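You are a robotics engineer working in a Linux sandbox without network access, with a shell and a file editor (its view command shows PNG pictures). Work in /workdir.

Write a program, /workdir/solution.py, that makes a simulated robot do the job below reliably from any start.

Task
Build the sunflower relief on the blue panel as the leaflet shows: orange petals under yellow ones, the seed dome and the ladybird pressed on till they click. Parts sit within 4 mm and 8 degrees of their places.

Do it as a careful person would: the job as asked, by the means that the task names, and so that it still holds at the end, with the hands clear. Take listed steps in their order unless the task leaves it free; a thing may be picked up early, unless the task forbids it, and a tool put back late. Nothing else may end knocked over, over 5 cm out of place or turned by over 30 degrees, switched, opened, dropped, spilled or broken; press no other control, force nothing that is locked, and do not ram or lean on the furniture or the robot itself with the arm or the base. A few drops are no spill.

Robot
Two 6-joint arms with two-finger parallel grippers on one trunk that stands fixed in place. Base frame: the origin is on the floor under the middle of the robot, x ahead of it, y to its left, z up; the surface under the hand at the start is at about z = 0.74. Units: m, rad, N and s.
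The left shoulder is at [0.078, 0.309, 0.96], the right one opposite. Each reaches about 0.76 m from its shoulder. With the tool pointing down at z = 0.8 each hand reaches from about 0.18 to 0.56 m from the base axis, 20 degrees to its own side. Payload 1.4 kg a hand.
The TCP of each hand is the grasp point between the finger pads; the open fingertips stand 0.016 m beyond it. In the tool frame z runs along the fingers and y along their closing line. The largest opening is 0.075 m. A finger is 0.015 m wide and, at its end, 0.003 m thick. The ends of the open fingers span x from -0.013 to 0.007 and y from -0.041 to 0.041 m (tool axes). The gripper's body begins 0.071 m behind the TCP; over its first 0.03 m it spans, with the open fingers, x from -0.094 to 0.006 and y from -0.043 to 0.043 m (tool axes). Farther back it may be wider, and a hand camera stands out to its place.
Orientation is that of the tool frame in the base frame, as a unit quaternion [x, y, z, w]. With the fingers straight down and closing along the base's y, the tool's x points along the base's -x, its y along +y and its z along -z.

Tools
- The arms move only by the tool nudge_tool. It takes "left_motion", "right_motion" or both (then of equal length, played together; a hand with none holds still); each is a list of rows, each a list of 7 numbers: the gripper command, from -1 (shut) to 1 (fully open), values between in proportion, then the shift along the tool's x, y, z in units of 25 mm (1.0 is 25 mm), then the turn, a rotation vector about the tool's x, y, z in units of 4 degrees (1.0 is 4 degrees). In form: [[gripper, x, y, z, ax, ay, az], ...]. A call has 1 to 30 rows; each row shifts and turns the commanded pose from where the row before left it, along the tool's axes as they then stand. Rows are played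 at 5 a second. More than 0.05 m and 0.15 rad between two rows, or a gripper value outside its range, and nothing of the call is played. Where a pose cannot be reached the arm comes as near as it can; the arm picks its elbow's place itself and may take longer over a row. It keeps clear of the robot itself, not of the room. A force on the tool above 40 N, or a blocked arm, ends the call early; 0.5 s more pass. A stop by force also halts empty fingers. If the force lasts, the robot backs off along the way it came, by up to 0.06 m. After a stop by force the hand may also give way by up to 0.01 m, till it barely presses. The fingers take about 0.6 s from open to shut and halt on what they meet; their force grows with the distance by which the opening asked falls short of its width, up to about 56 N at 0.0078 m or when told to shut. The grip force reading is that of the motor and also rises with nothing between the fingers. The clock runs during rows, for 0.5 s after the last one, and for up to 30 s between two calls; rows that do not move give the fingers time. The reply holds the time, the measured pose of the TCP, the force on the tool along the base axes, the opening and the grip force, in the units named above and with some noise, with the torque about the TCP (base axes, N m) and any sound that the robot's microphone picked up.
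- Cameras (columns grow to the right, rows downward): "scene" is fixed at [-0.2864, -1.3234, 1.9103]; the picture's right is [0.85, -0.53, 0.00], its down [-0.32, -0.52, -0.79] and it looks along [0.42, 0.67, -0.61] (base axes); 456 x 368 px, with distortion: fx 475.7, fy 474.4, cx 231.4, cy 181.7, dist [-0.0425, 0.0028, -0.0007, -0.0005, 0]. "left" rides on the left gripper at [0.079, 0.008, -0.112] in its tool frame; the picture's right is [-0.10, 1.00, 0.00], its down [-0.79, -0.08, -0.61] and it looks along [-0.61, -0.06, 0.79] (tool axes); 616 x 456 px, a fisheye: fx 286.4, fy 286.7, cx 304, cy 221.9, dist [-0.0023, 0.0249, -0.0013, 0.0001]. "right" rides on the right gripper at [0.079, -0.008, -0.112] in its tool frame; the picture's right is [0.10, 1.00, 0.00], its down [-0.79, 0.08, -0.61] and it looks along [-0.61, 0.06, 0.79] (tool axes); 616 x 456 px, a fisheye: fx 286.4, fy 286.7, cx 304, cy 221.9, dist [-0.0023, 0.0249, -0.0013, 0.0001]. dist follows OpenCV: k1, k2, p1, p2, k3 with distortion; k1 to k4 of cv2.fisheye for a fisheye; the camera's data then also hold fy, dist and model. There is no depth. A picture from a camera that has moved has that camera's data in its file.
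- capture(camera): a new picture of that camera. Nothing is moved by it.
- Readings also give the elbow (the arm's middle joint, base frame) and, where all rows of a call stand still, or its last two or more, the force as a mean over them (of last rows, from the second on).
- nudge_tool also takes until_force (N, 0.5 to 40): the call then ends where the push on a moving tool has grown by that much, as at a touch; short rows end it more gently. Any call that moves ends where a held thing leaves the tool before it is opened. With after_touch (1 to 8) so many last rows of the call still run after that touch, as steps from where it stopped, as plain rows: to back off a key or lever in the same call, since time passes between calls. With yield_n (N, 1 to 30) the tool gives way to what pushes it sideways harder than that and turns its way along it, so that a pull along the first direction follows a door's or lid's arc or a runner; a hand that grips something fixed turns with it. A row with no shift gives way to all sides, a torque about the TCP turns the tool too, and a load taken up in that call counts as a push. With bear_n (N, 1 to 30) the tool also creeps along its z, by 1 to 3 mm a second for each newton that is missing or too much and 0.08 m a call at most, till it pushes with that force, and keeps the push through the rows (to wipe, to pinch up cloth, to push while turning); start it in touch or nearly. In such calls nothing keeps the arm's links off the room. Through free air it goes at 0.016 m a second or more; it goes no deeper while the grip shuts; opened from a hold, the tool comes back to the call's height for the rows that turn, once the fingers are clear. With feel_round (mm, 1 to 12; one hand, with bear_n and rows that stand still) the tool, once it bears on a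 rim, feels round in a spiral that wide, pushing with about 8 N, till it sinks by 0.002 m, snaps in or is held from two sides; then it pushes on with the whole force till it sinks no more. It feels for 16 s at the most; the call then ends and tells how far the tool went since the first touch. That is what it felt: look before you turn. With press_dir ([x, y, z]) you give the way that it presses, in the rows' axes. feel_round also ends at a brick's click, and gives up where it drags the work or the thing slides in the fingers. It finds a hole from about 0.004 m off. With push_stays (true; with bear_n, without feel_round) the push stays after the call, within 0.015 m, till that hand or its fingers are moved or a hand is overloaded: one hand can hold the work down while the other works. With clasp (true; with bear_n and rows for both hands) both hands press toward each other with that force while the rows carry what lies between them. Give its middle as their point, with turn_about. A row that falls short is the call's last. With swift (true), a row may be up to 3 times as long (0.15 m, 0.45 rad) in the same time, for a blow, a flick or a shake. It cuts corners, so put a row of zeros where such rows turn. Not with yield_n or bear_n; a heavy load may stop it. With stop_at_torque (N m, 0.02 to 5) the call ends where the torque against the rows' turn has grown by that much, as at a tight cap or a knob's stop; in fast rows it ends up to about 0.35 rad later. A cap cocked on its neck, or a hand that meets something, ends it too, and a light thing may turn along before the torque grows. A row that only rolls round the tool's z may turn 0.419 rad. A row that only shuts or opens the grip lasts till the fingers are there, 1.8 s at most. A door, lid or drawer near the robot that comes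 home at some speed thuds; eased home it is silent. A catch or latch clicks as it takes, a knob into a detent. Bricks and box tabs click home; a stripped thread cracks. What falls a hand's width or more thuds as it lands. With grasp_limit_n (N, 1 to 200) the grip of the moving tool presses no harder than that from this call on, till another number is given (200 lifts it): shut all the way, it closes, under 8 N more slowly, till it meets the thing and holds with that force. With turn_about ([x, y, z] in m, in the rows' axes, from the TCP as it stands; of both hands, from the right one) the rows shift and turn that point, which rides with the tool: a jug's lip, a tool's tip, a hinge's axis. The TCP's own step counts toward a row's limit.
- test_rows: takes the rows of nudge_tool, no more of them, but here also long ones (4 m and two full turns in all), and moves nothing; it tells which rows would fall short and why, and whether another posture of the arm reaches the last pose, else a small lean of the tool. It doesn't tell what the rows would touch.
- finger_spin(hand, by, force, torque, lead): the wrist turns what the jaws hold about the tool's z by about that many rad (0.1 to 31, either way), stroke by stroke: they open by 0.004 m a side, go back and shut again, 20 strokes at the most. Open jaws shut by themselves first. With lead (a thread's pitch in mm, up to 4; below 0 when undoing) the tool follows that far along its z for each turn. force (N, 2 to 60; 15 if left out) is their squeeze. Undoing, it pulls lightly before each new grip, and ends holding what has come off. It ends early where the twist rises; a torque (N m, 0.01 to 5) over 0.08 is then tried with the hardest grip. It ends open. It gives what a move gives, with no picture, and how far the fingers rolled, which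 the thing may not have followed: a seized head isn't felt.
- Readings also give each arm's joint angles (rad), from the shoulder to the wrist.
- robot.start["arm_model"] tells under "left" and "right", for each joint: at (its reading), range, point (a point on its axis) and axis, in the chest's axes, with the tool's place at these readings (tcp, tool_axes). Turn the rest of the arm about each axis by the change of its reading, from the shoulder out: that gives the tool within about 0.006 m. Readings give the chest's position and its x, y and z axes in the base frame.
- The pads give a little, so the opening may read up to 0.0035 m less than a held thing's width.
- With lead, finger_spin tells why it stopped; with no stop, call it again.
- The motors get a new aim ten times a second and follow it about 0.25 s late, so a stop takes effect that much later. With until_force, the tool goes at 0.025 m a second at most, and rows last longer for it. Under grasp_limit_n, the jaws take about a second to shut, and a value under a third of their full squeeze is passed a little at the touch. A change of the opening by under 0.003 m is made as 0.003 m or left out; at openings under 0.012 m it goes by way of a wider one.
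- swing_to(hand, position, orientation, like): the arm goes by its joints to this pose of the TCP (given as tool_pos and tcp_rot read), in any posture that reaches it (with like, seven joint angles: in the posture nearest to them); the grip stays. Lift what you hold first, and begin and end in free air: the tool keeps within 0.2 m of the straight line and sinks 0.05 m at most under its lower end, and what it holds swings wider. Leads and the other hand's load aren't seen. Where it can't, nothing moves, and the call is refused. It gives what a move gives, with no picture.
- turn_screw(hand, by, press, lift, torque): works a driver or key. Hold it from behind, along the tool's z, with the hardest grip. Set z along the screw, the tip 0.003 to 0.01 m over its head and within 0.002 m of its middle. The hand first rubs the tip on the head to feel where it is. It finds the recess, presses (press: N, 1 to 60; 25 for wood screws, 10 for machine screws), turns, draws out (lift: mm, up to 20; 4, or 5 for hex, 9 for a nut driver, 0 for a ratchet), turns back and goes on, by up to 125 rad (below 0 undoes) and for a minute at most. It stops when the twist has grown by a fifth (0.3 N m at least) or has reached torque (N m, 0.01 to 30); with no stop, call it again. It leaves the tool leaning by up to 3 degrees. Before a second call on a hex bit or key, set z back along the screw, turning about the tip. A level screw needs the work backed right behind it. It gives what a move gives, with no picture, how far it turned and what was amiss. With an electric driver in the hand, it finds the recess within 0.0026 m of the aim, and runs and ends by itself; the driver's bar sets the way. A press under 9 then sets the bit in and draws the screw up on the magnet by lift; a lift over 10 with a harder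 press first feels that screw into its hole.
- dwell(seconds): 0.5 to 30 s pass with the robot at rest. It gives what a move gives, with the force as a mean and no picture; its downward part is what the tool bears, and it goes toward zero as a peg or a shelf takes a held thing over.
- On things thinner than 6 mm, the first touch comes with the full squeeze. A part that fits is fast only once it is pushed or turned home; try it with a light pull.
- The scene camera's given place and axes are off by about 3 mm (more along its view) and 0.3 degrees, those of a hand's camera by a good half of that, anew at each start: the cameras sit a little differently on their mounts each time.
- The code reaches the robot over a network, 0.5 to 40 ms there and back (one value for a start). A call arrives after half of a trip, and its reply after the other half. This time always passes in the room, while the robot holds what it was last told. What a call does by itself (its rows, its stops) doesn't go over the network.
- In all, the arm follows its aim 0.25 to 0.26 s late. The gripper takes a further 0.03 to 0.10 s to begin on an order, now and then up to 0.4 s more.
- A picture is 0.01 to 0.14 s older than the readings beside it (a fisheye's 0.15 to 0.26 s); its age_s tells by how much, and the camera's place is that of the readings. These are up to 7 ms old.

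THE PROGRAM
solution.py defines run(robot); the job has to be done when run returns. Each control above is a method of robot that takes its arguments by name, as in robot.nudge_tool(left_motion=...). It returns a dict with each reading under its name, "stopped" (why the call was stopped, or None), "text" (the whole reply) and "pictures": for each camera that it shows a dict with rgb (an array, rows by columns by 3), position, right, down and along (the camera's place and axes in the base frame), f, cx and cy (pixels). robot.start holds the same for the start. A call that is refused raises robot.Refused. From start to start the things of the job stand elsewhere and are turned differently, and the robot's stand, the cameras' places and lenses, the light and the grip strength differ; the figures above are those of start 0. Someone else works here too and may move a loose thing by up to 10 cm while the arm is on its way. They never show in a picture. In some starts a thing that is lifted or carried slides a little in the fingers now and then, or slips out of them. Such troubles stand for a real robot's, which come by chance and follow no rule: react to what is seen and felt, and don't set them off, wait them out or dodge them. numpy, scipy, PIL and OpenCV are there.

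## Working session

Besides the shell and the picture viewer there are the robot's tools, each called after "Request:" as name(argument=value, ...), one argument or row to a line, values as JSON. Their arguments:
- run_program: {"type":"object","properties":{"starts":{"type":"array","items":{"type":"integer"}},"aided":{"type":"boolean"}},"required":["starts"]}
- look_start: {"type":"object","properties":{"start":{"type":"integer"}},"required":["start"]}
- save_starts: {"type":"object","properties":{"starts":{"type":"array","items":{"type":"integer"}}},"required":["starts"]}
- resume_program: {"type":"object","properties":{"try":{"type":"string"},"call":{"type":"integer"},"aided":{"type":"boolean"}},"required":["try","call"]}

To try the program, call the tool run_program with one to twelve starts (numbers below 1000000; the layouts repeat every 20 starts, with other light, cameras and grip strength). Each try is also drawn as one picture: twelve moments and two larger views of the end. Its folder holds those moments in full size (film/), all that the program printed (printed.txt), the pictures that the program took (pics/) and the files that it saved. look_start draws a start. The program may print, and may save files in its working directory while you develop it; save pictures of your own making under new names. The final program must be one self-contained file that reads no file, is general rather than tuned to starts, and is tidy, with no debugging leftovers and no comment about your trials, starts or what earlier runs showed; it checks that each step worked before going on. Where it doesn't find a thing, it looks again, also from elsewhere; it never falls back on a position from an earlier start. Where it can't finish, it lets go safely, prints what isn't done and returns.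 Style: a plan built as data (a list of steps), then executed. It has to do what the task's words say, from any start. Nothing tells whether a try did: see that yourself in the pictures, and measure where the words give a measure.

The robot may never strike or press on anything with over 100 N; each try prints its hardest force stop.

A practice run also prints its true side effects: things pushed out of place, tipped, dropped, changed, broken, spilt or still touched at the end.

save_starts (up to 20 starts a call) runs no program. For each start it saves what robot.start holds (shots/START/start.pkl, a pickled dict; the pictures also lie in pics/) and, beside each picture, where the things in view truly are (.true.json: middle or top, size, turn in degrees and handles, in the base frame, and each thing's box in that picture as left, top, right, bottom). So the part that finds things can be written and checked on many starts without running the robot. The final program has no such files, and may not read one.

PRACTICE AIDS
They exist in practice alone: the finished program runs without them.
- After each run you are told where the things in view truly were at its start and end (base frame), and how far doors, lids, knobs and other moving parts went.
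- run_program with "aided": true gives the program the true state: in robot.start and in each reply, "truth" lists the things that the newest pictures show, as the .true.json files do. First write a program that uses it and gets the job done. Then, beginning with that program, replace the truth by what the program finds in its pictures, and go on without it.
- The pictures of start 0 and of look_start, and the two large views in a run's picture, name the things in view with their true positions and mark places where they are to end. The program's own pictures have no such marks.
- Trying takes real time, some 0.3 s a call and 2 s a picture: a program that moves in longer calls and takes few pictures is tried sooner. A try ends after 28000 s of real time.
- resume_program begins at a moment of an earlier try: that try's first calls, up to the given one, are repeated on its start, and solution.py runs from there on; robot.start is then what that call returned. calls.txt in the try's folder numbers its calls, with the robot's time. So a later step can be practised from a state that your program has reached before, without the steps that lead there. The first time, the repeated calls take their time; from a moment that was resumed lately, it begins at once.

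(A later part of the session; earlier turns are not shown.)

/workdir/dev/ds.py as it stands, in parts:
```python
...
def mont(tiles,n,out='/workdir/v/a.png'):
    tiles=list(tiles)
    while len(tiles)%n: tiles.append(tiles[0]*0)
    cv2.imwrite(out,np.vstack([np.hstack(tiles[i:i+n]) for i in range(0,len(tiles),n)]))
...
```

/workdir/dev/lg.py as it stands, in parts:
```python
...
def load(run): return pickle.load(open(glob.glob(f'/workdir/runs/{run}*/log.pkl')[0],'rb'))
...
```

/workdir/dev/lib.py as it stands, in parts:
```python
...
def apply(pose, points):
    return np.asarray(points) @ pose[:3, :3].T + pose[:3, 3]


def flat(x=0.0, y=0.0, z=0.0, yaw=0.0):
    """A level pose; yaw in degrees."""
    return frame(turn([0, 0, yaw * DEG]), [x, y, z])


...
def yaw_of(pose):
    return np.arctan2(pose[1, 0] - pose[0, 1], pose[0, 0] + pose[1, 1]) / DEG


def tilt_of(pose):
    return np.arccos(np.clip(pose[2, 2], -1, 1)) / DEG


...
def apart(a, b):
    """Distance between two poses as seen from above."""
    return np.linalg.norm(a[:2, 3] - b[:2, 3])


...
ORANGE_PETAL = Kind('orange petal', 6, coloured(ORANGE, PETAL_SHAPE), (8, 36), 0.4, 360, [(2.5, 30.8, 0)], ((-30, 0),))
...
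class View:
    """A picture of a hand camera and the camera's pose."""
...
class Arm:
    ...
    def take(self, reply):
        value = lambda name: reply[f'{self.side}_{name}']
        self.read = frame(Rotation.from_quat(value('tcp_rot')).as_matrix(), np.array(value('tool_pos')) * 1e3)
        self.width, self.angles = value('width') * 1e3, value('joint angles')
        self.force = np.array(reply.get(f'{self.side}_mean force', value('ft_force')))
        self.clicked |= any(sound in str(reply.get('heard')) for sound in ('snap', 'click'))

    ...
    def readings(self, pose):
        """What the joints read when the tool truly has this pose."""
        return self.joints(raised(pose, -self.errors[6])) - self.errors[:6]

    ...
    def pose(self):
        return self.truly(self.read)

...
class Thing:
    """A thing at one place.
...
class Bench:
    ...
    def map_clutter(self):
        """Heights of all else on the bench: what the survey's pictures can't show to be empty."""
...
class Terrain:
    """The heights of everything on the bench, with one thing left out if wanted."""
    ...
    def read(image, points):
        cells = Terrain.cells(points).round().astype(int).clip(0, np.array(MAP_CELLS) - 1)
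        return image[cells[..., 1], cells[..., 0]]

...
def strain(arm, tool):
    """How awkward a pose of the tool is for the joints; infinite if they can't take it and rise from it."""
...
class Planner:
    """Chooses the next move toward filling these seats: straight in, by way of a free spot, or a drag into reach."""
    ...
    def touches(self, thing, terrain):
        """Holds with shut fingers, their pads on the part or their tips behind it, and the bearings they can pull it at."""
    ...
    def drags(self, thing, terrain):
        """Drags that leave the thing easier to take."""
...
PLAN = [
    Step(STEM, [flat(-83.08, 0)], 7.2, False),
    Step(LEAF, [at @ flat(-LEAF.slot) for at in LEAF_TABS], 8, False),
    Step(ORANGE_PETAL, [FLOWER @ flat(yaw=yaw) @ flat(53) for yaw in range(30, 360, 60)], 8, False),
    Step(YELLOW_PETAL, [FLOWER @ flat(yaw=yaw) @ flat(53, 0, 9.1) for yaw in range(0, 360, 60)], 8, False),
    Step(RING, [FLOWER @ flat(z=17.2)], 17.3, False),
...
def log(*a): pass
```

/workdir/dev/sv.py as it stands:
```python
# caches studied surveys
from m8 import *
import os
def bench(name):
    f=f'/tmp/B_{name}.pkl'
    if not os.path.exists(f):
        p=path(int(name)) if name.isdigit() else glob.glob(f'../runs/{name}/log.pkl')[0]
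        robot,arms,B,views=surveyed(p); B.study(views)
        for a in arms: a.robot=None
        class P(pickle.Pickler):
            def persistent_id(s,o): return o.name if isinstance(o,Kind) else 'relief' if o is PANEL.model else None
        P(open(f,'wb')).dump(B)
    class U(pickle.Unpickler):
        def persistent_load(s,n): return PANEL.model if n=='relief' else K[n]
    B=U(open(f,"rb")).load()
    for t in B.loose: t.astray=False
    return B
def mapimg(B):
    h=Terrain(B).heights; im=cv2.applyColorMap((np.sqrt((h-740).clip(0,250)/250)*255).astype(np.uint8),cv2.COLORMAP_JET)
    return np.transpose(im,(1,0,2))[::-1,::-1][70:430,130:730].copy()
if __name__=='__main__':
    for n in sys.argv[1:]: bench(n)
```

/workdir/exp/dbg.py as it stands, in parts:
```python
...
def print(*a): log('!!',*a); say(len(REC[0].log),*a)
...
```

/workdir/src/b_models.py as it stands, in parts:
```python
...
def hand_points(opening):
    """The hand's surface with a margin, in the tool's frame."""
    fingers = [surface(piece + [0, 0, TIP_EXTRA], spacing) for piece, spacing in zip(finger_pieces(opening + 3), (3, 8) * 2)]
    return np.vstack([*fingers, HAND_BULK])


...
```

```bash
cd /workdir/dev; export OMP_NUM_THREADS=1 OPENBLAS_NUM_THREADS=1; cat > p5.py <<'E'
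from sv import *
B=bench(sys.argv[1]); B.map_clutter(); x,y,x2,y2,yaw=map(float,sys.argv[2:7]); th=min(B.loose,key=lambda t:apart(t.pose,flat(x,y)))
print(yaw_of(th.pose)); th.pose=flat(x2,y2,740,yaw); B.loose=[th]
step=[s for s in PLAN if s.kind is th.kind][0]; P=Planner(B,th.kind,[Thing(th.kind,p) for p in step.seats]); T=Terrain(B,but=th)
cv2.imwrite('../v/a.png',cv2.resize(mapimg(B),None,fx=2,fy=2,interpolation=0))
L=[]
for t,ways in P.touches(th,T):
    tool=th.pose@t.grip; pts=apply(tool,hand_points(0.2)); d=T.read(T.heights,pts)-pts[:,2]
    L.append((round(strain(t.arm,tool),2),round(t.cost,2),t.arm.side,ways if len(ways)==1 else 'top',round(tilt_of(tool)),tool[:3,3].round(),round(d.max()),pts[d.argmax()].round(),T.read(T.heights,pts)[d.argmax()],t.arm.readings(tool).round(2)))
for l in sorted(L,key=lambda l:(l[0]==np.inf,l[1],l[6]))[:30]: print(*l)
for m in sorted(P.drags(th,T),key=lambda m:m.cost)[:5]: print(m.cost,m.take.cost,m.leave.cost,m.leave.pose[:2,3])
E
python p5.py 023_start9 684 160 748 99 73; grep -n "def hand_points" -B3 -A32 ../src/b_models.py; grep -n "def fingertip_at" -A12 ../src/b_models.py
```

```text
89.79254945560817
0.65 2.36 left [240] 120 [755. 143. 754.] -2 [769. 146. 742.] 740.0 [-0.16  1.46  0.57 -0.21 -0.13 -1.56]
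0.61 2.48 left [240] 120 [753. 145. 754.] -2 [766. 148. 742.] 740.0 [-0.16  1.44  0.61 -0.24 -0.13 -1.56]
0.91 2.63 left [240] 125 [756. 144. 755.] -2 [769. 147. 742.] 740.0 [-0.16  1.49  0.43 -0.01 -0.12 -1.55]
0.75 2.63 left [240] 125 [753. 145. 755.] -2 [766. 149. 742.] 740.0 [-0.16  1.47  0.48 -0.04 -0.12 -1.55]
1.02 inf left [240] 125 [757. 140. 755.] 33 [643.  53. 815.] 848.0 [-0.17  1.51  0.39  0.01 -0.11 -1.55]
1.04 inf left [210] 125 [757. 137. 755.] 33 [643.  50. 815.] 848.0 [-0.17  1.52  0.38  0.01 -0.11 -1.55]
0.69 inf left [240] 120 [757. 133. 754.] 34 [643.  48. 814.] 848.0 [-0.18  1.48  0.53 -0.19 -0.11 -1.57]
0.67 inf left [240] 120 [757. 139. 754.] 34 [643.  54. 814.] 848.0 [-0.17  1.48  0.55 -0.2  -0.12 -1.56]
0.68 inf left [210] 120 [757. 136. 754.] 34 [643.  51. 814.] 848.0 [-0.17  1.48  0.54 -0.2  -0.12 -1.56]
1.08 inf left [240] 125 [757. 133. 755.] 170 [649.  47. 822.] 992.0 [-0.18  1.52  0.37  0.02 -0.1  -1.56]
1.24 inf left [240] 125 [759. 130. 755.] 172 [641.  47. 808.] 980.0 [-0.18  1.55  0.31  0.05 -0.1  -1.56]
1.22 inf left [180] 125 [759. 129. 755.] 172 [640.  45. 808.] 980.0 [-0.18  1.55  0.32  0.04 -0.1  -1.56]
0.73 inf left [240] 120 [759. 130. 754.] 174 [640.  45. 806.] 980.0 [-0.18  1.5   0.5  -0.18 -0.11 -1.57]
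0.76 inf left [210] 120 [759. 126. 754.] 174 [640.  41. 806.] 980.0 [-0.19  1.5   0.48 -0.17 -0.1  -1.57]
0.72 inf left [180] 120 [758. 129. 754.] 174 [640.  43. 806.] 980.0 [-0.18  1.5   0.5  -0.18 -0.11 -1.57]
0.61 inf left [240] 125 [753. 146. 755.] 182 [693.  60. 822.] 1004.0 [-0.31  1.42  0.59 -0.1   0.    1.51]
0.56 inf left [240] 120 [756. 145. 754.] 187 [690.  60. 817.] 1004.0 [-0.31  1.42  0.67 -0.27  0.    1.51]
0.53 inf left [240] 120 [753. 147. 754.] 187 [687.  62. 817.] 1004.0 [-0.31  1.4   0.7  -0.29  0.    1.51]
0.59 inf left [240] 120 [757. 141. 754.] 188 [697.  55. 828.] 1016.0 [-0.32  1.43  0.63 -0.25  0.01  1.51]
0.89 inf left [150] 120 [760. 119. 754.] 188 [645.  45. 792.] 980.0 [-0.2   1.53  0.44 -0.15 -0.09 -1.58]
0.65 inf left [240] 125 [756. 145. 755.] 192 [689.  60. 812.] 1004.0 [-0.31  1.44  0.55 -0.08  0.    1.51]
0.69 inf left [240] 125 [758. 141. 755.] 220 [734. 103. 784.] 1004.0 [-0.32  1.46  0.51 -0.06  0.01  1.51]
0.6 inf left [210] 120 [757. 138. 754.] 222 [731. 101. 782.] 1004.0 [-0.32  1.44  0.63 -0.25  0.01  1.5 ]
0.71 inf left [210] 125 [758. 138. 755.] 231 [729. 102. 773.] 1004.0 [-0.32  1.46  0.5  -0.05  0.01  1.5 ]
0.76 inf left [240] 125 [758. 134. 755.] 265 [754. 111. 763.] 1028.0 [-0.33  1.47  0.48 -0.04  0.02  1.5 ]
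0.61 inf left [240] 120 [758. 135. 754.] 266 [752. 111. 762.] 1028.0 [-0.33  1.45  0.61 -0.24  0.02  1.5 ]
0.64 inf left [240] 120 [759. 132. 754.] 271 [753. 109. 757.] 1028.0 [-0.33  1.46  0.57 -0.22  0.02  1.5 ]
0.9 inf left [240] 125 [759. 131. 755.] 273 [751. 110. 755.] 1028.0 [-0.33  1.49  0.43 -0.02  0.02  1.5 ]
0.9 inf left [180] 125 [759. 130. 755.] 277 [752. 110. 751.] 1028.0 [-0.33  1.49  0.43 -0.02  0.02  1.5 ]
0.91 inf left [210] 120 [760. 116. 754.] 278 [757. 110. 750.] 1028.0 [-0.2   1.53  0.43 -0.14 -0.09 -1.58]
163-
164-
165-@lru_cache(None)
166:def hand_points(opening):
167-    """The hand's surface with a margin, in the tool's frame."""
168-    fingers = [surface(piece + [0, 0, TIP_EXTRA], spacing) for piece, spacing in zip(finger_pieces(opening + 3), (3, 8) * 2)]
169-    return np.vstack([*fingers, HAND_BULK])
170-
171-
172-@lru_cache(None)
173-def hand_balls(opening):
174-    """The balls (middle and radius) that the arm keeps clear of the robot's own body, in the tool's frame."""
175-    finger = np.array([(0, 0, 0, 17), (0, 11.5, -37, 17), (1, 18, -57, 16), (-43, 0, -55, 35), (-84, 14, -60, 21)])
176-    half = np.vstack([finger + [0, opening / 2, 0, 0], (-2, 28, -70, 19), (-80, 31, -80, 21), (88, 4, -124, 26)])
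177-    return np.vstack([half, half * [1, -1, 1, 1]])
178-
179-
180-TIP_EXTRA = 1.8  # the fingers touch this much beyond their visible ends
181-SHUT_FINGERS = np.vstack([surface(piece + [0, 0, TIP_EXTRA], 1.0) for piece in finger_pieces(0)[::2]])
182-
183-
184-def fingertip_at(rot, point, band):
185-    """The tool's pose in which the fingers' lowest band (so many mm high) is centred over the point and down to it."""
186-    face = SHUT_FINGERS @ rot.T
187-    lowest = face[:, 2].min()
188-    return frame(rot, point - np.r_[face[face[:, 2] < lowest + band, :2].mean(0), lowest])
189-
190-
191-class Kind:
192-    """A kind of thing.
193-
194-    count: how many the kit has. model: it lies on its base at z = 0. hues, saturation, values: its range of colour.
195-    symmetry: the turn (degrees) that leaves it the same, 0 if it is round.
196-    grips: for each way to hold it, the place along x, the width and the turn. sockets: where it takes a tab or a pin.
197-    """
198-
184:def fingertip_at(rot, point, band):
185-    """The tool's pose in which the fingers' lowest band (so many mm high) is centred over the point and down to it."""
186-    face = SHUT_FINGERS @ rot.T
187-    lowest = face[:, 2].min()
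188-    return frame(rot, point - np.r_[face[face[:, 2] < lowest + band, :2].mean(0), lowest])
189-
190-
191-class Kind:
192-    """A kind of thing.
193-
194-    count: how many the kit has. model: it lies on its base at z = 0. hues, saturation, values: its range of colour.
195-    symmetry: the turn (degrees) that leaves it the same, 0 if it is round.
196-    grips: for each way to hold it, the place along x, the width and the turn. sockets: where it takes a tab or a pin.
```

View /workdir/v/a.png

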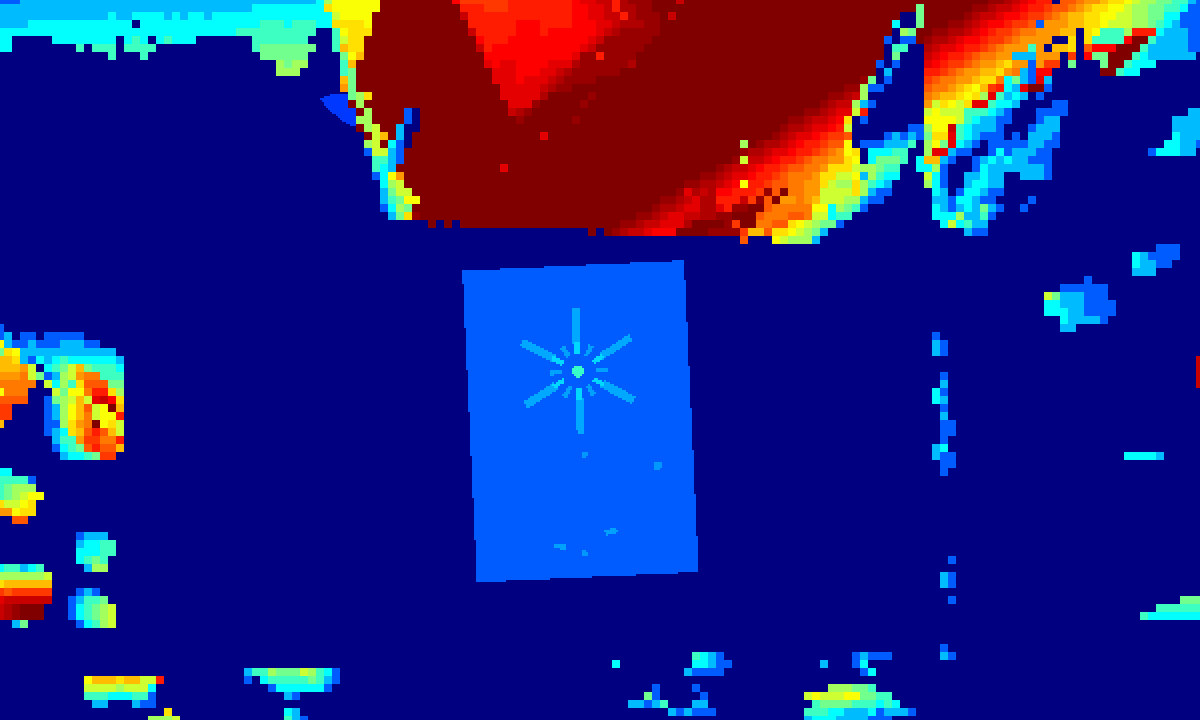

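```bash
cd /workdir; cat src/c_vision.py
```

```text
# ---------------------------------------------------------------- vision

def sample(image, uv, how=cv2.INTER_LINEAR):
    return cv2.remap(image, uv.astype(np.float32), None, how, borderMode=cv2.BORDER_CONSTANT)


def square(side):
    return np.ones((side, side), np.uint8)


def opened(mask, side):
    """What is left of the mask without its narrow bits."""
    return cv2.morphologyEx(mask.astype(np.uint8), cv2.MORPH_OPEN, square(side))


def tint(rgb):
    """Colour shares and, weakly, brightness: a shadow changes this little."""
    total = np.maximum(rgb, 0).sum(-1, keepdims=True) + 12
    return np.concatenate([(rgb + 4) / total, 0.09 * np.log(total)], -1)


TINTS = tint(COLOURS)
FAINT = np.eye(len(COLOURS), dtype=bool)  # pairs of colours between which no edge can be relied on
FAINT[[BROWN, BROWN, TAN], [BLACK, TAN, ORANGE]] = True
FAINT |= FAINT.T
SWELL = 0.5  # px by which light and blur may widen or narrow all that a picture shows

# A fitted pose, its information matrix, and the share and the number of outline points that bear it out.
# Where next to nothing of the outline can be seen, the guess stands: full support, but no count.
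Fit = namedtuple('Fit', 'pose info support count')


class View:
    """A picture of a hand camera and the camera's pose."""

    def __init__(self, picture, gain=1.0):
        self.rgb = (picture['rgb'] * gain).astype(np.float32)
        self.focal = np.array([picture['f'], picture['fy']])
        self.centre = np.array([picture['cx'], picture['cy']])
        self.dist = picture['dist']
        axes = Rotation.from_matrix(np.c_[picture['right'], picture['down'], picture['along']])
        self.cam = frame(axes.as_matrix(), np.array(picture['position']) * 1e3)
        rows, cols = np.indices(self.rgb.shape[:2])
        self.free = (np.hypot(cols - self.centre[0], rows - self.centre[1]) < 1.1 * self.focal[0]).astype(np.float32)
        self.free[:3] = self.free[-3:] = self.free[:, :3] = self.free[:, -3:] = 0

    def bend(self, angle):
        return np.polyval([*self.dist[3::-1], 1], angle * angle)

    def project(self, points):
        p = apply(inv(self.cam), points)
        radius = np.hypot(p[..., 0], p[..., 1]) + 1e-9
        angle = np.minimum(np.arctan2(radius, p[..., 2]), 1.8)
        return p[..., :2] * (angle * self.bend(angle) / radius)[..., None] * self.focal + self.centre

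    def rays(self, uv):
        xy = (uv - self.centre) / self.focal
        angle = radius = np.linalg.norm(xy, axis=-1) + 1e-9
        for _ in range(4):
            angle = radius / self.bend(np.minimum(angle, 1.8))
        local = np.concatenate([xy * (np.sin(angle) / radius)[..., None], np.cos(angle)[..., None]], -1)
        return local @ self.cam[:3, :3].T

    def cast(self, scene, rays):
        """Distance and colour of what each ray meets first; the table where it meets nothing."""
        depth, colour = np.full(len(rays), np.inf), np.full(len(rays), GREY)
        for model, pose in scene:
            eye, local = apply(inv(pose), self.cam[:3, 3]), rays @ pose[:3, :3]
            to = model.centres - eye
            passing = (to ** 2).sum(1) - (local @ to.T) ** 2 < model.radii ** 2
            for i in np.flatnonzero(passing.any(0)):
                solid, near = model.solids[i], np.flatnonzero(passing[:, i])
                distance = solid.hit(eye, local[near])
                colour[near[distance < depth[near]]] = solid.colour
                depth[near] = np.minimum(depth[near], distance)
        return depth, colour

    def colour_edges(self, uv, normal, before, after, reach):
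        """Offsets along the normals to where one colour gives way to another, and which were found."""
        steps = np.arange(-reach - 3.5, reach + 3.51, 0.5)
        at = uv[:, None] + steps[:, None] * normal[:, None]
        rgb, free = sample(self.rgb, at, cv2.INTER_CUBIC), sample(self.free, at, cv2.INTER_NEAREST)
        change, tints = TINTS[before] - TINTS[after], tint(rgb)
        share = np.einsum('ntc,nc->nt', tints - TINTS[after][:, None], change / (change ** 2).sum(1)[:, None])
        ahead, behind = flanks(share.clip(-0.25, 1.25))
        # In deep shade the darker side takes on the hue of the lighter one, and only the brightness tells them apart.
        fall = np.subtract(*flanks(tints[..., 3])) * np.sign(change[:, 3:]) * (abs(change[:, 3:]) > 0.015)
        shade = (fall / 0.07).clip(0, 1) * np.where(change[:, 3:] > 0, ahead, 1 - behind).clip(0, 1)
        score = np.maximum(ahead - behind, 0.5 * (ahead - behind) + 0.4 * shade)
        score *= free[:, 3:-11] * free[:, 11:-3]
        rows, best = np.arange(len(uv)), (score * (1 - 0.3 * (steps[7:-7] / reach) ** 2)).argmax(1)
        window = rgb[rows[:, None], best[:, None] + np.arange(15)]
        first, second = window[:, 1:4].mean(1), window[:, 11:14].mean(1)
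        scatter = 50 ** 2 * np.eye(3) + sum(0.16 * side[:, :, None] * side[:, None] for side in (first, second))
        profile = (window @ np.linalg.solve(scatter, (first - second)[..., None]))[..., 0]
        slope = profile[:, :-2] - profile[:, 2:]
        place, sharp = peak(slope[:, :-2] + 2 * slope[:, 1:-1] + slope[:, 2:])
        found = sharp & (score[rows, best] > 0.3) & (np.linalg.norm(first - second, axis=1) > 8)
        return steps[best] + 0.5 * (place + 2), found

    def dark_lines(self, uv, normal, reach):
        """Offsets along the normals to a thin printed line, and which were found."""
        steps = np.arange(-reach - 2.5, reach + 2.51, 0.5)
        at = uv[:, None] + steps[:, None] * normal[:, None]
        tangent = (normal[:, ::-1] * [-1, 1])[:, None]
        light = sum(sample(self.rgb, at + s * tangent, cv2.INTER_CUBIC)[..., 1:].sum(-1) for s in (-1, 0, 1))
        light = np.log(light.clip(0) + 20)
        light = (light[:, :-2] + 2 * light[:, 1:-1] + light[:, 2:]) / 4
        dip = np.minimum(light[:, :-8], light[:, 8:]) - light[:, 4:-4]
        place, sharp = peak(((light[:, :-8] + light[:, 8:]) / 2 - light[:, 4:-4]) * (dip > -0.02))
        clear = sample(self.free, at, cv2.INTER_NEAREST).min(1) > 0
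        return steps[5] + 0.5 * place, sharp & clear & (dip[np.arange(len(uv)), place.round().astype(int)] > 0.02)

    def edges(self, model, pose, others, reach):
        """Points of the visible outline, their normals, how far off the picture has them, if at all, and which are rims."""
        points, ways, printed = model.outline(apply(inv(pose), self.cam[:3, 3]), 2.5 / self.focal[0])
        placed = apply(pose, points)
        uv = self.project(placed)
        normal = unit(self.project(apply(pose, points + 0.05 * ways)) - uv)[:, ::-1] * [1, -1]
        probes = uv[:, None] + np.array([-2.5, -0.3, 0.3, 2.5])[:, None] * normal[:, None]
        depth, colour = self.cast([(model, pose), *others], self.rays(probes).reshape(-1, 3))
        depth, colour = depth.reshape(-1, 4), colour.reshape(-1, 4)
        distance = np.linalg.norm(placed - self.cam[:3, 3], axis=1)
        seen = (depth[:, 1:3].min(1) > distance - 8) & (depth[:, 1:3].max(1) > distance - 1)
        seen &= (colour[:, 0] == colour[:, 1]) & (colour[:, 2] == colour[:, 3])
        seen &= sample(self.free, probes, cv2.INTER_NEAREST).min(1) > 0
        seen &= np.where(printed, (colour == BLUE).all(1), ~FAINT[colour[:, 1], colour[:, 2]])
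        offset, found = np.zeros(len(uv)), np.zeros(len(uv), bool)
        lines, steps = seen & printed, seen & ~printed
        if lines.any():
            offset[lines], found[lines] = self.dark_lines(uv[lines], normal[lines], reach)
        if steps.any():
            offset[steps], found[steps] = self.colour_edges(uv[steps], normal[steps], *colour[steps, 1:3].T, reach)
        return points[seen], normal[seen], offset[seen], found[seen], steps[seen]

    def fit(self, model, guess, others, sigma, reaches):
        """The pose near the guess (sigma: how near) at which the model's outline lies on the picture's edges."""
        pose, prior = guess, np.diag(np.r_[sigma, SWELL] ** -2.0)
        for reach in reaches:
            points, normal, offset, found, rim = self.edges(model, pose, others, reach)
            if found.sum() < max(8, 0.3 * len(found)):
                return Fit(guess, 0 * prior[:6, :6], float(len(found) < 16), 0)
            points, normal, offset = points[found], normal[found], offset[found]
            uv = self.project(apply(pose, points))
            shift = np.stack([((self.project(apply(pose, points + 0.01 * axis)) - uv) * normal).sum(1) / 0.01
                              for axis in np.eye(3)], 1)
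            slope, rest = np.c_[shift, np.cross(points, shift), rim[found]], offset
            for scale in (reach / 2, reach / 4, max(0.3, reach / 8)):
                weight = 1 / (scale ** 2 + rest ** 2) / 3
                info = slope.T @ (slope * weight[:, None])
                step = np.linalg.solve(info + prior, slope.T @ (weight * offset) - prior @ np.r_[untwist(inv(guess) @ pose), 0])
                rest = offset - slope @ step
            pose = pose @ twist(step[:6])
        good = int((abs(rest) < 1.0).sum())
        return Fit(pose, (info - np.outer(info[6], info[6]) / (info + prior)[6, 6])[:6, :6], good / len(found), good)

    def colours_at(self, points, scene):
        """The picture's colours at these points, and whether nothing of the scene stands before them."""
        uv, to = self.project(points), points - self.cam[:3, 3]
        distance = np.linalg.norm(to, axis=-1)
        depth = self.cast(scene, unit(to).reshape(-1, 3))[0].reshape(distance.shape)
        return sample(self.rgb, uv), (sample(self.free, uv, cv2.INTER_NEAREST) > 0) & (depth > distance - 3)

    def slot_depth(self, kind, pose, others):
        """How much darker the part is where its slot belongs than beside it; a middling value if it is hidden."""
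        x, y = np.meshgrid(np.linspace(-3, 3, 5), np.linspace(-3.5, 3.5, 15))
        rgb, clear = self.colours_at(apply(pose, np.stack([x + kind.slot, y, 0 * x + 8.3], -1)), others)
        light = np.log(rgb.sum(-1).mean(1) + 10)
        dips = np.minimum(light[:-8], light[8:]) - light[4:-4]
        return dips.max() if clear.all() else 0.1

    def ladybird_likeness(self, pose, others):
        """How well the spots, the seam and the head match at this pose, from -1 to 1."""
        points, normals, black = LADYBIRD_PATTERN
        facing = (unit(apply(inv(pose), self.cam[:3, 3]) - points) * normals).sum(1) > 0.35
        rgb, shown = self.colours_at(apply(pose, points[facing])[None], others)
        if not shown.any():
            return 0.0
        light, black = rgb[shown][:, 0], black[facing][shown[0]]
        dark = 1 - np.minimum(light / (np.percentile(light, 40) + 1), 1)
        return unit(dark - dark.mean()) @ unit(black - black.mean())

    def table_colour(self):
        """The colour of the bare table, which is the darker share of what lies in front of the robot."""
        x, y = np.meshgrid(np.arange(300, 700, 6.0), np.arange(-550, 350, 6.0))
        points = np.stack([x, y, 0 * x + TABLE_Z], -1)
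        rgb, clear = self.colours_at(points, [self.hand])
        rgb = rgb[clear & (unit(points - self.cam[:3, 3])[..., 2] < -0.5)]
        return np.median(rgb[np.argsort(rgb.sum(1))[len(rgb) // 10:len(rgb) // 2]], 0)

    def clutter_votes(self, known):
        """For each pixel: 1 where it shows something unknown, -2 where a bare top or a known thing, else 0."""
        rows, cols = self.free.shape
        uv = np.stack(np.meshgrid(np.arange(1.5, cols, 4), np.arange(1.5, rows, 4)), -1)

        def covered(scene):
            mask = (self.cast(scene, self.rays(uv).reshape(-1, 3))[0] < np.inf).reshape(uv.shape[:2])
            return cv2.resize(cv2.dilate(mask.astype(np.uint8), square(5)), (cols, rows)) > 0

        hsv = cv2.cvtColor(cv2.GaussianBlur(self.rgb, (5, 5), 0) + 8, cv2.COLOR_RGB2HSV)
        shown = (self.free > 0) & ~covered([self.hand])
        bright, tinged = hsv[..., 2] > 1.7 * COLOURS[GREY].max() + 14, hsv[..., 1] > 0.28
        coloured_top = cv2.dilate(opened(tinged & ~bright & shown, 21), square(9)) > 0
        odd = opened((bright | (tinged & ~coloured_top)) & shown & ~covered(known), 3)
        return np.where(cv2.dilate(odd, square(9)) > 0, 1.0, -2.0 * shown).astype(np.float32)


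class PlanView:
    """A picture laid out on a level plane, as hue, saturation and brightness against the table's."""

    def __init__(self, view, scene, height, grid):
        self.view, self.grid, self.corner = view, grid, view.cam[:2, 3] - 450
        x, y = np.meshgrid(*(np.arange(0, 900, grid) + start for start in self.corner))
        points = np.stack([x, y, np.full(x.shape, height)], -1)
        self.rays = unit(points - view.cam[:3, 3])
        self.clear = self.inside(view.colours_at(points[::2, ::2], scene)[1]) & (self.rays[..., 2] < -0.33)
        self.rgb = cv2.GaussianBlur(sample(view.rgb, view.project(points)), (3, 3), 0)
        hsv = cv2.cvtColor(self.rgb + 2, cv2.COLOR_RGB2HSV)
        self.hue, self.saturation, self.value = hsv[..., 0], hsv[..., 1], hsv[..., 2] / COLOURS[GREY].max()

    def enlarged(self, coarse):
        return cv2.resize(coarse.astype(np.uint8), self.rays.shape[1::-1], interpolation=cv2.INTER_NEAREST)

    def inside(self, coarse):
        return cv2.erode(self.enlarged(coarse), square(3)) > 0

    def set_against(self, scene, colour):
        """Keeps this colour only where it stands out from what the scene has there."""
        rays = self.rays[::2, ::2]
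        behind = self.view.cast(scene, rays.reshape(-1, 3))[1].reshape(rays.shape[:2])
        own, other = (np.linalg.norm(tint(self.rgb) - TINTS[c], axis=-1) for c in (colour, self.enlarged(behind)))
        self.saturation[other < own] = 0
        self.clear &= self.inside(~FAINT[colour][behind])

    def coloured_like(self, kind):
        hue = (self.hue - kind.hues[0]) % 360 < kind.hues[1] - kind.hues[0]
        bright = (self.value > kind.values[0]) & (self.value < kind.values[1])
        return (hue & bright & (self.saturation > kind.saturation) & self.clear).astype(np.uint8)

    def lacks(self, kind, pose):
        """Whether the place is in plain sight and the kind's colour isn't there."""
        cells = (apply(pose, kind.points)[None, :, :2] - self.corner) / self.grid
        near = cv2.dilate(self.coloured_like(kind), square(9))
        return sample(cv2.erode(self.clear.astype(np.uint8), square(9)), cells).all() and sample(near, cells).mean() < 0.4

    def guesses(self, kind, gaps=3):
        """Level poses at which the kind's footprint covers a patch of its colour, with gaps of so many cells filled."""
        own = cv2.morphologyEx(self.coloured_like(kind), cv2.MORPH_CLOSE, square(gaps))
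        size = int(kind.radius / self.grid) + 6
        votes = np.pad(np.where(own > 0, 1.0, -1.0 * self.clear), 2 * size).astype(np.float32)
        area = kind.footprint(0, size, self.grid).sum()
        yaws = np.arange(0, max(kind.symmetry, 1), min(300 / kind.radius, 30))
        stencils = [stencil(kind, yaw, size, self.grid) for yaw in yaws]
        for x, y, w, h, cells in cv2.connectedComponentsWithStats(own)[2][1:]:
            if not 0.35 * area < cells < min(7 * area, 3 * area + 2500):
                continue
            patch = votes[y:y + h + 4 * size, x:x + w + 4 * size]
            scores = np.stack([cv2.matchTemplate(patch, weights, cv2.TM_CCORR) for weights in stencils])
            for _ in range(max(1, int(cells / area + 0.3))):
                turned, row, col = np.unravel_index(scores.argmax(), scores.shape)
                shown = abs(patch[row:, col:][:2 * size + 1, :2 * size + 1] * stencils[turned])
                if scores[turned, row, col] < max(0.3, 0.5 * shown.sum()):
                    break
                yield flat(*(self.corner + self.grid * np.array([x + col - size, y + row - size])), 0, yaws[turned])
                near = np.hypot(*(np.indices(scores.shape[1:]) - np.array([row, col])[:, None, None]))
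                scores[:, near < np.sqrt(area) / 2] = 0


@lru_cache(None)
def stencil(kind, yaw, size, grid):
    """Weights that ask for the kind's colour on its footprint and for another one around it."""
    inside = kind.footprint(yaw, size, grid)
    around = cv2.dilate(inside, square(9)) - cv2.dilate(inside, square(3))
    return (0.6 * inside / inside.sum() - 0.4 * around / around.sum()).astype(np.float32)


def flanks(rows):
    """For each place along the rows, the mean just before it and the mean just after it."""
    return (rows[:, 3:-11] + rows[:, 5:-9]) / 2, (rows[:, 9:-5] + rows[:, 11:-3]) / 2


def peak(rows):
    """Place of each row's maximum to a fraction of a step, and whether it is a true peak."""
    index, best = np.arange(len(rows)), rows[:, 1:-1].argmax(1) + 1
    left, middle, right = (rows[index, best + d] for d in (-1, 0, 1))
    fraction = 0.5 * (left - right) / np.minimum(left - 2 * middle + right, -1e-9)
    return best + fraction.clip(-1, 1), (middle >= left) & (middle >= right)
```

```bash
cd /workdir; cat exp/dbg.py; cat exp/e9.py; cat build.py; cat dev/chk.py; cat dev/ed.py; cd dev; python chk.py 023
```

```text
import pickle,time,traceback
np.set_printoptions(precision=1,suppress=True,linewidth=170)
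def six(T): u=untwist(T); return np.r_[u[:3],u[3:]/DEG]
class Rec:
    def __init__(s,robot): s.r=robot; s.start=robot.start; s.log=[]; s.Refused=robot.Refused
    def __getattr__(s,n):
        def f(**k):
            r=getattr(s.r,n)(**k); s.log.append((n,k,r)); return r
        return f
REC=[]; LINES=[]; say=print
def log(*a): LINES.append(' '.join(map(str,(len(REC[0].log),)+a)))
def print(*a): log('!!',*a); say(len(REC[0].log),*a)
job=run
def run(robot):
    REC[:]=[Rec(robot)]; LINES.clear(); t=time.process_time()
    try: job(REC[0])
    except Exception: print(traceback.format_exc()[-900:])
    say('calls',len(REC[0].log),'cpu',round(time.process_time()-t))
    open('log.txt','w').write('\n'.join(LINES)+'\n'); pickle.dump((robot.start,REC[0].log),open('log.pkl','wb'))

def job(robot):
    import re
    rng=np.random.default_rng(int(robot.start['right_tool_pos'][0]*1e4)); out=[]
    arms=[Arm(robot,s) for s in ('right','left')]
    for arm in arms: arm.move(arm.posture(*PARKED[arm.side]))
    def test(arm,P):
        aim=arm.aim; pre=[arm.links(arm.joints(aim)*(1-s)+s*arm.joints(raised(flat(40)@P[0],60)))[2] for s in (.25,.5,.75,1)]
        rows=[arm.row(p) for p in pre+P]; arm.aim=aim
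        t=robot.r.test_rows(**{arm.side+'_motion':rows})['text']
        m=re.search(r'\(row (\d+): ([^;]*);',t)
        return (int(m[1])-5,m[2]) if m else (None,'')
    for opening in (75,40,0):
      for arm in arms: arm.set_opening(opening)
      n=len(out)
      while len(out)<n+260:
        arm=arms[rng.random()<.25]; sg=1 if arm.side=='right' else -1
        y=rng.choice([rng.uniform(-560,-400),rng.uniform(-400,150)])*sg; z=rng.choice([rng.uniform(745,830),rng.uniform(745,900)],p=[.7,.3])
        rot=turn([0,0,rng.uniform(-np.pi,np.pi)])@turn([0,-rng.uniform(-35,45)*DEG,0])@turn([rng.choice([0,rng.uniform(-15,15)])*DEG,0,0])@DOWN
        xs=np.arange(330,125,-9.); P=[frame(rot,[x,y,z]) for x in xs]
        P=P[:next((i for i,p in enumerate(P) if arm.room(p)<.03),len(P))]
        if len(P)<12 or arm.intrusion(P[-1],hand_points(75))<-10: continue
        i,why=test(arm,P)
        if i is None: out.append((arm.side,opening,P[-1],'free')); continue
        if i<1: continue
        Q=[flat(-d)@P[i-1] for d in np.arange(0,10.1,.5)]; j,why=test(arm,Q)
        if j is not None and j>0: out.append((arm.side,opening,Q[j],why))
    pickle.dump(out,open('sweep.pkl','wb'))
import sys,glob
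# build.py [experiment file]: src/*.py joined -> dev/lib.py ; with a tail -> solution.py
lib=''.join(open(f).read() for f in sorted(glob.glob('/workdir/src/[a-y]_*.py')))
open('/workdir/dev/lib.py','w').write(lib+'\ndef log(*a): pass\n')
if len(sys.argv)>1: open('/workdir/solution.py','w').write(lib+''.join(open(f).read() for f in sys.argv[1:]))
# final offsets from logged truth (aided runs) + digest
from ds import *
import glob,re
from collections import Counter
KN={'flower stem':STEM,'green leaf':LEAF,'orange petal':ORANGE_PETAL,'yellow petal':YELLOW_PETAL,'seed ring':RING,'seed dome':DOME,'ladybird':LADYBIRD}
for d in sorted(sum((glob.glob(f'/workdir/runs/{a}*') for a in sys.argv[1:]),[]),key=lambda d:(d[:17],int(d.split('start')[1]))):
    try: st,log=pickle.load(open(d+'/log.pkl','rb'))
    except Exception: print(d,'no log'); continue
    last={}; P=None
    for i,(n,k,r) in enumerate(log):
        T=r.get('truth') or []
        for t in T:
            if 'panel' in t['name']: P=tpose(t)
        if not any('panel' in t['name'] for t in T): continue
        for t in T:
            kind=next((v for a,v in KN.items() if a in t['name']),None)
            if kind is None: continue
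            pose=inv(P)@tpose(t); step=[s for s in PLAN if s.kind is kind][0]
            for j,seat in enumerate(step.seats):
                if apart(seat,pose)<12:
                    o=inv(seat)@kind.like(pose,seat); last[kind.name,j]=(np.hypot(*o[:2,3]),yaw_of(o),t['foot_top_z'][0]*1e3-752-seat[2,3],t['tilt'],i)
    txt=open(d+'/log.txt').read(); c=Counter(re.findall(r'== .* (seat|relay|drag) ',txt)); c['feel']=txt.count(' feel '); c['search']=txt.count(' search ')
    big=[v for k,v in last.items() if k[0] not in('seed ring','seed dome','ladybird')]
    print(d[14:],len(last),'max xy %.1f yaw %.1f z %.1f tilt %d'%tuple(np.abs(np.array(big or [[0]*5]))[:,:4].max(0)),*[f'{n[-4:]} {np.round(last[n,0],1)}' for n in('seed ring','seed dome','ladybird') if (n,0) in last],dict(c))
def sub(f,a,b):
    f='/workdir/src/'+{'a':'a_geom','b':'b_models','c':'c_vision','d':'d_arm','e':'e_world','f':'f_plan','g':'g_build'}[f]+'.py'
    s=open(f).read(); assert s.count(a)==1,(f,a[:80],s.count(a)); open(f,'w').write(s.replace(a,b))
def cut(f,a,z,b):
    """replace from a up to (not including) z"""
    f='/workdir/src/'+{'a':'a_geom','b':'b_models','c':'c_vision','d':'d_arm','e':'e_world','f':'f_plan','g':'g_build'}[f]+'.py'
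    s=open(f).read(); assert s.count(a)==1,(f,a[:80],s.count(a)); i=s.index(a); j=s.index(z,i+1) if z else len(s); open(f,'w').write(s[:i]+b+s[j:])
023_start4 16 max xy 2.2 yaw 3.0 z 0.1 tilt 0 ring [  1.2   0.    0.8   0.  758. ] {'seat': 21, 'relay': 5, 'drag': 6, 'feel': 0, 'search': 0}
023_start9 8 max xy 1.0 yaw 1.1 z 0.0 tilt 0 {'seat': 8, 'relay': 2, 'drag': 1, 'feel': 3, 'search': 1}
023_start11 15 max xy 1.3 yaw 1.0 z 0.1 tilt 0 {'seat': 19, 'relay': 7, 'drag': 2, 'feel': 3, 'search': 0}
023_start12 15 max xy 1.8 yaw 1.0 z 0.1 tilt 0 {'seat': 18, 'relay': 1, 'feel': 2, 'search': 0}
023_start14 15 max xy 1.2 yaw 2.0 z 0.1 tilt 0 {'seat': 19, 'relay': 4, 'drag': 1, 'feel': 2, 'search': 0}
023_start16 16 max xy 1.0 yaw 2.0 z 0.1 tilt 0 ring [  0.6  -0.    0.8   0.  647. ] {'seat': 18, 'relay': 4, 'drag': 2, 'feel': 2, 'search': 0}
```

```bash
cd /workdir/dev; export OMP_NUM_THREADS=1 OPENBLAS_NUM_THREADS=1; cat > p6.py <<'E'
from sv import *
import lib
ims=[]
for name in sys.argv[1:]:
  B=bench(name); orig=View.clutter_votes
  for trust in (2,5,16):
    View.clutter_votes=lambda s,k:(lambda v:np.where(v<0,-trust,v).astype(np.float32))(orig(s,k))
    B.map_clutter(); ims.append(mapimg(B))
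    if name=='023_start9':
        L=B.loose; th=Thing(ORANGE_PETAL,flat(748,99,740,73)); B.loose=[th]
        step=PLAN[2]; P=Planner(B,th.kind,[Thing(th.kind,p) for p in step.seats]); T=Terrain(B,but=th)
        for m in sorted(P.drags(th,T),key=lambda m:m.cost)[:3]: print(trust,m.cost,m.take.cost,m.leave.cost,m.leave.pose[:2,3])
        B.loose=L
  View.clutter_votes=orig
mont(ims,3)
E
python p6.py 023_start9 020_start4 023_start11
```

```text
(no output)
```

View /workdir/v/a.png

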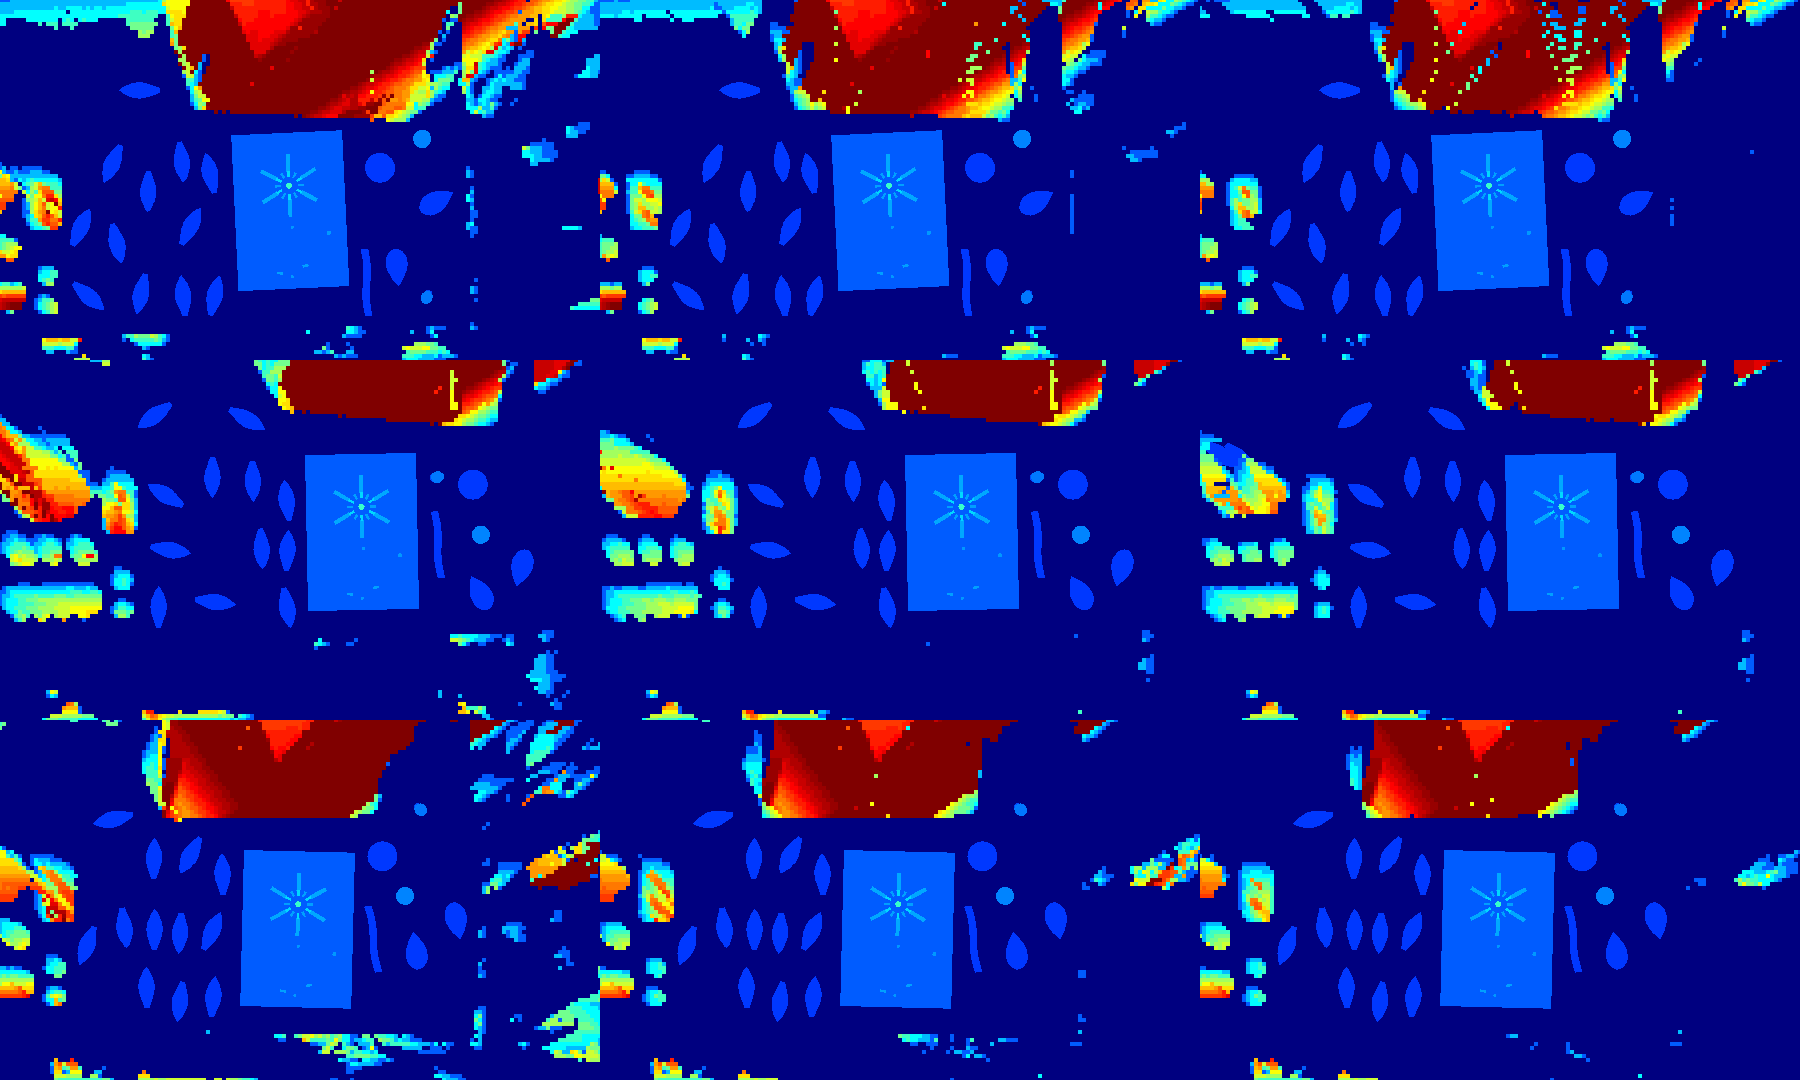

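```bash
cd /workdir; grep -v -E "^[0-9]+ (panel|hand|miss|down|left|press|slid)" runs/023_start4/log.txt | cut -c1-130; awk '$1>=236 && $1<=262' runs/023_start4/log.txt; awk '$1>=376 && $1<=400' runs/023_start4/log.txt
```

```text
34 == stem seat right 0 0.01 0.01 [ 489.8 -416.9] [ 432.2 -266.6]
58 == leaf seat right 0 0.05 0.05 [ 394.3 -501.6] [ 412.1 -315.9]
88 == leaf seat right 12 0.09 0.25 [ 446.8 -584.5] [ 395.7 -217. ]
117 == orange petal seat right 12 0.08 0.09 [ 364.5 -114.9] [ 520.3 -237.6]
120 !! the orange petal is not where it was seen; looking again
124 == orange petal seat right 12 0.09 0.1 [389.1 -66.1] [ 521.2 -290.1]
152 == orange petal seat right 13 0.17 0.32 [375.6  30.1] [ 520.1 -236.8]
182 == orange petal relay left 17 0.13 1.57 [479.3 119.9] [400.  16.]
201 == orange petal seat right 4 0.08 0.37 [399.   14.7] [ 567.6 -315.7]
227 == orange petal relay right 15 0.29 1.92 [617.6 -43.8] [ 480. -416.]
244 == orange petal seat right 13 0.13 1.26 [ 485.1 -416.6] [ 566.  -208.9]
252 !! the orange petal can not be seated in this hold; looking again
263 == orange petal seat right 12 0.1 0.89 [ 482.3 -416. ] [ 566. -209.]
294 == orange petal drag left -848 0.26 0.28 [589.6 131.6] [503.   81.6]
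302 touch [ 0.9 -0.4 -0.1] [-1.2 -0.1  5. ]
303 pulled [-86.6 -50.    0. ] [ 1.3  1.  -0.2] [ 3.3 -0.2  3.6]
306 == orange petal seat right 6 0.53 0.86 [513.6  89.4] [ 614.  -286.5]
336 == orange petal drag right -485 3.09 8.29 [741.9 -27.3] [661.9 -27.3]
346 touch [ 1.1 -2.6  0.7] [-1.2 -1.   4.9]
347 pulled [-80.   0.   0.] [-0.2  1.5  1.5] [4.1 0.4 3.2]
350 == orange petal drag right -235 0.79 0.51 [668.9 -23. ] [568.9 -23. ]
355 touch [0.5 0.9 0.2] [1.7 0.9 4.4]
356 pulled [-100.    0.    0.] [-0.1  2.   0.4] [4.5 0.9 3.9]
359 == orange petal relay right 15 0.38 2.42 [577.7 -26.2] [368.  32.]
377 == orange petal seat right 5 0.22 0.85 [368.9  32. ] [ 613.4 -232.8]
390 !! the panel is not seen; looking again
401 == orange petal seat right 6 0.2 1.16 [ 545.3 -416.6] [ 613.4 -232.8]
425 == yellow petal seat right 12 0.09 0.07 [483.9 -59.1] [ 515.4 -261.7]
449 == yellow petal seat right 0 0.12 0.3 [ 480.4 -111.4] [ 543.1 -307. ]
473 == yellow petal seat right 6 0.21 0.84 [ 580.6 -109.6] [ 621.2 -259. ]
503 == yellow petal seat right 6 0.3 0.91 [365.3 146.4] [ 593.7 -213.8]
529 == yellow petal relay left 31 0.4 1.52 [627.2  41.6] [480. -48.]
548 == yellow petal seat right 12 0.11 0.13 [485.3 -53. ] [ 541. -215.]
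582 == yellow petal drag left -752 2.01 10.09 [749.2 157.2] [719.2 105.3]
591 touch [ 1.2 -0.6  1.2] [ 2.  -0.6  4.5]
592 pulled [-30. -52.   0.] [ 1.5 -3.9  1.6] [2.3 1.1 3.6]
595 == yellow petal drag left -863 1.23 8.87 [720.5 102.3] [685.8  82.3]
600 touch [ 0.6  0.5 -1.7] [-0.9  0.   4.8]
601 pulled [-34.6 -20.    0. ] [-1.2 -2.7 -1.9] [ 4.8 -0.6  3.3]
604 == yellow petal drag left -784 0.49 0.44 [680.2  79.7] [540.2  79.7]
611 touch [ 1.2  0.5 -0.7] [-1.7  0.5  3.5]
612 pulled [-140.    0.    0.] [ 1.4  0.4 -1.1] [ 4.  -1.2  3.4]
615 == yellow petal relay left 29 0.22 2.05 [552.9  85.4] [368.  32.]
632 == yellow petal seat right 5 0.2 0.7 [367.7  32. ] [ 596.2 -305.2]
667 == seed ring seat right 6 0.29 0.84 [ 615.3 -482.7] [ 568.6 -259.7]
696 == seed dome seat right 5 0.14 0.29 [ 516.1 -500.4] [ 568.7 -259.5]
736 == ladybird seat right 6 0.49 0.85 [ 624.8 -410.9] [ 472.7 -337.2]
771 !! The sunflower is built.
237 hand [ 0.3  0.2 -0.6 -0.1 -0.1  0.7] 0.71 50 29.5
237 slid? [ 2.2  0.7  0.5  0.3  0.3 -0.2] 0.74 54
244 panel 0.82 458
244 == orange petal seat right 13 0.13 1.26 [ 485.1 -416.6] [ 566.  -208.9]
247 panel 0.93 572
248 down [ 0.  -0.9 -0.2 -0.   0.1 -0.2] [-0.7  0.7  2.7]
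252 hand [-0.5  0.3 -0.2  0.1 -0.7  0.7] 0.8 68 29.5
252 !! the orange petal can not be seated in this hold; looking again
256 hand [-0.1  0.  -0.2 -0.   0.1  0.4] 0.91 61 29.5
377 panel 0.88 212
377 == orange petal seat right 5 0.22 0.85 [368.9  32. ] [ 613.4 -232.8]
381 panel 1.0 0
382 down [-1.9 -1.6  0.2 -0.2  0.1  0.1] [ 0.2 -0.6  3.6]
386 hand [ 1.9 -0.1  0.8 -0.3 -0.8  0.7] 0.97 88 29.5
388 panel 0.93 674
388 hand [ 2.2 -0.   0.5 -0.4 -1.3  0.8] 0.97 88 29.5
390 panel 0.0 0
390 !! the panel is not seen; looking again
394 hand [ 1.6 -0.1  0.8  0.2  0.6  0.6] 0.85 79 29.5
```

```bash
cd /workdir/dev; export OMP_NUM_THREADS=1; cat lg.py; python - <<'E'
from ds import *
st,L=pickle.load(open('/workdir/runs/023_start4/log.pkl','rb'))
ims=[]
for i in (385,387,389,393):
    n,k,r=L[i]; print(i,n,r['time'], r['right_tool_pos'] if 'right_tool_pos' in r else '', [ (t['name'],t['centre'],t['yaw']) for t in r.get('truth',[]) if 'panel' in t['name']])
    ims.append(r['pictures']['right']['rgb'][...,::-1])
mont(ims,2)
E
```

```text
from ds import *
import glob
def load(run): return pickle.load(open(glob.glob(f'/workdir/runs/{run}*/log.pkl')[0],'rb'))
if __name__=='__main__':
    st,log=load(sys.argv[1])
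    for i in range(int(sys.argv[2]),int(sys.argv[3])):
        n,k,r=log[i]
        side='left' if 'left_motion' in k or k.get('hand')=='left' or k.get('camera')=='left' else 'right'
        if n=='capture': print(i,'capture',side); continue
        rows=k.get(side+'_motion',[])
        extra={a:b for a,b in r.items() if not a.startswith(('left','right','chest','truth','pict','text','time')) and b is not None}
        extra.update({a:b for a,b in r.items() if 'short' in a or 'reach' in a})
        print(i,n[:5],side,len(rows),round(r['time'],1),np.array(r[side+'_tool_pos'])*1e3,np.array(r[side+'_joint angles'])[[0,1,3,4,5,6]],r[side+'_ft_force'],round(r[side+'_width']*1e3,1),extra)Traceback (most recent call last):
  File "<stdin>", line 5, in <module>
KeyError: 'time'
```

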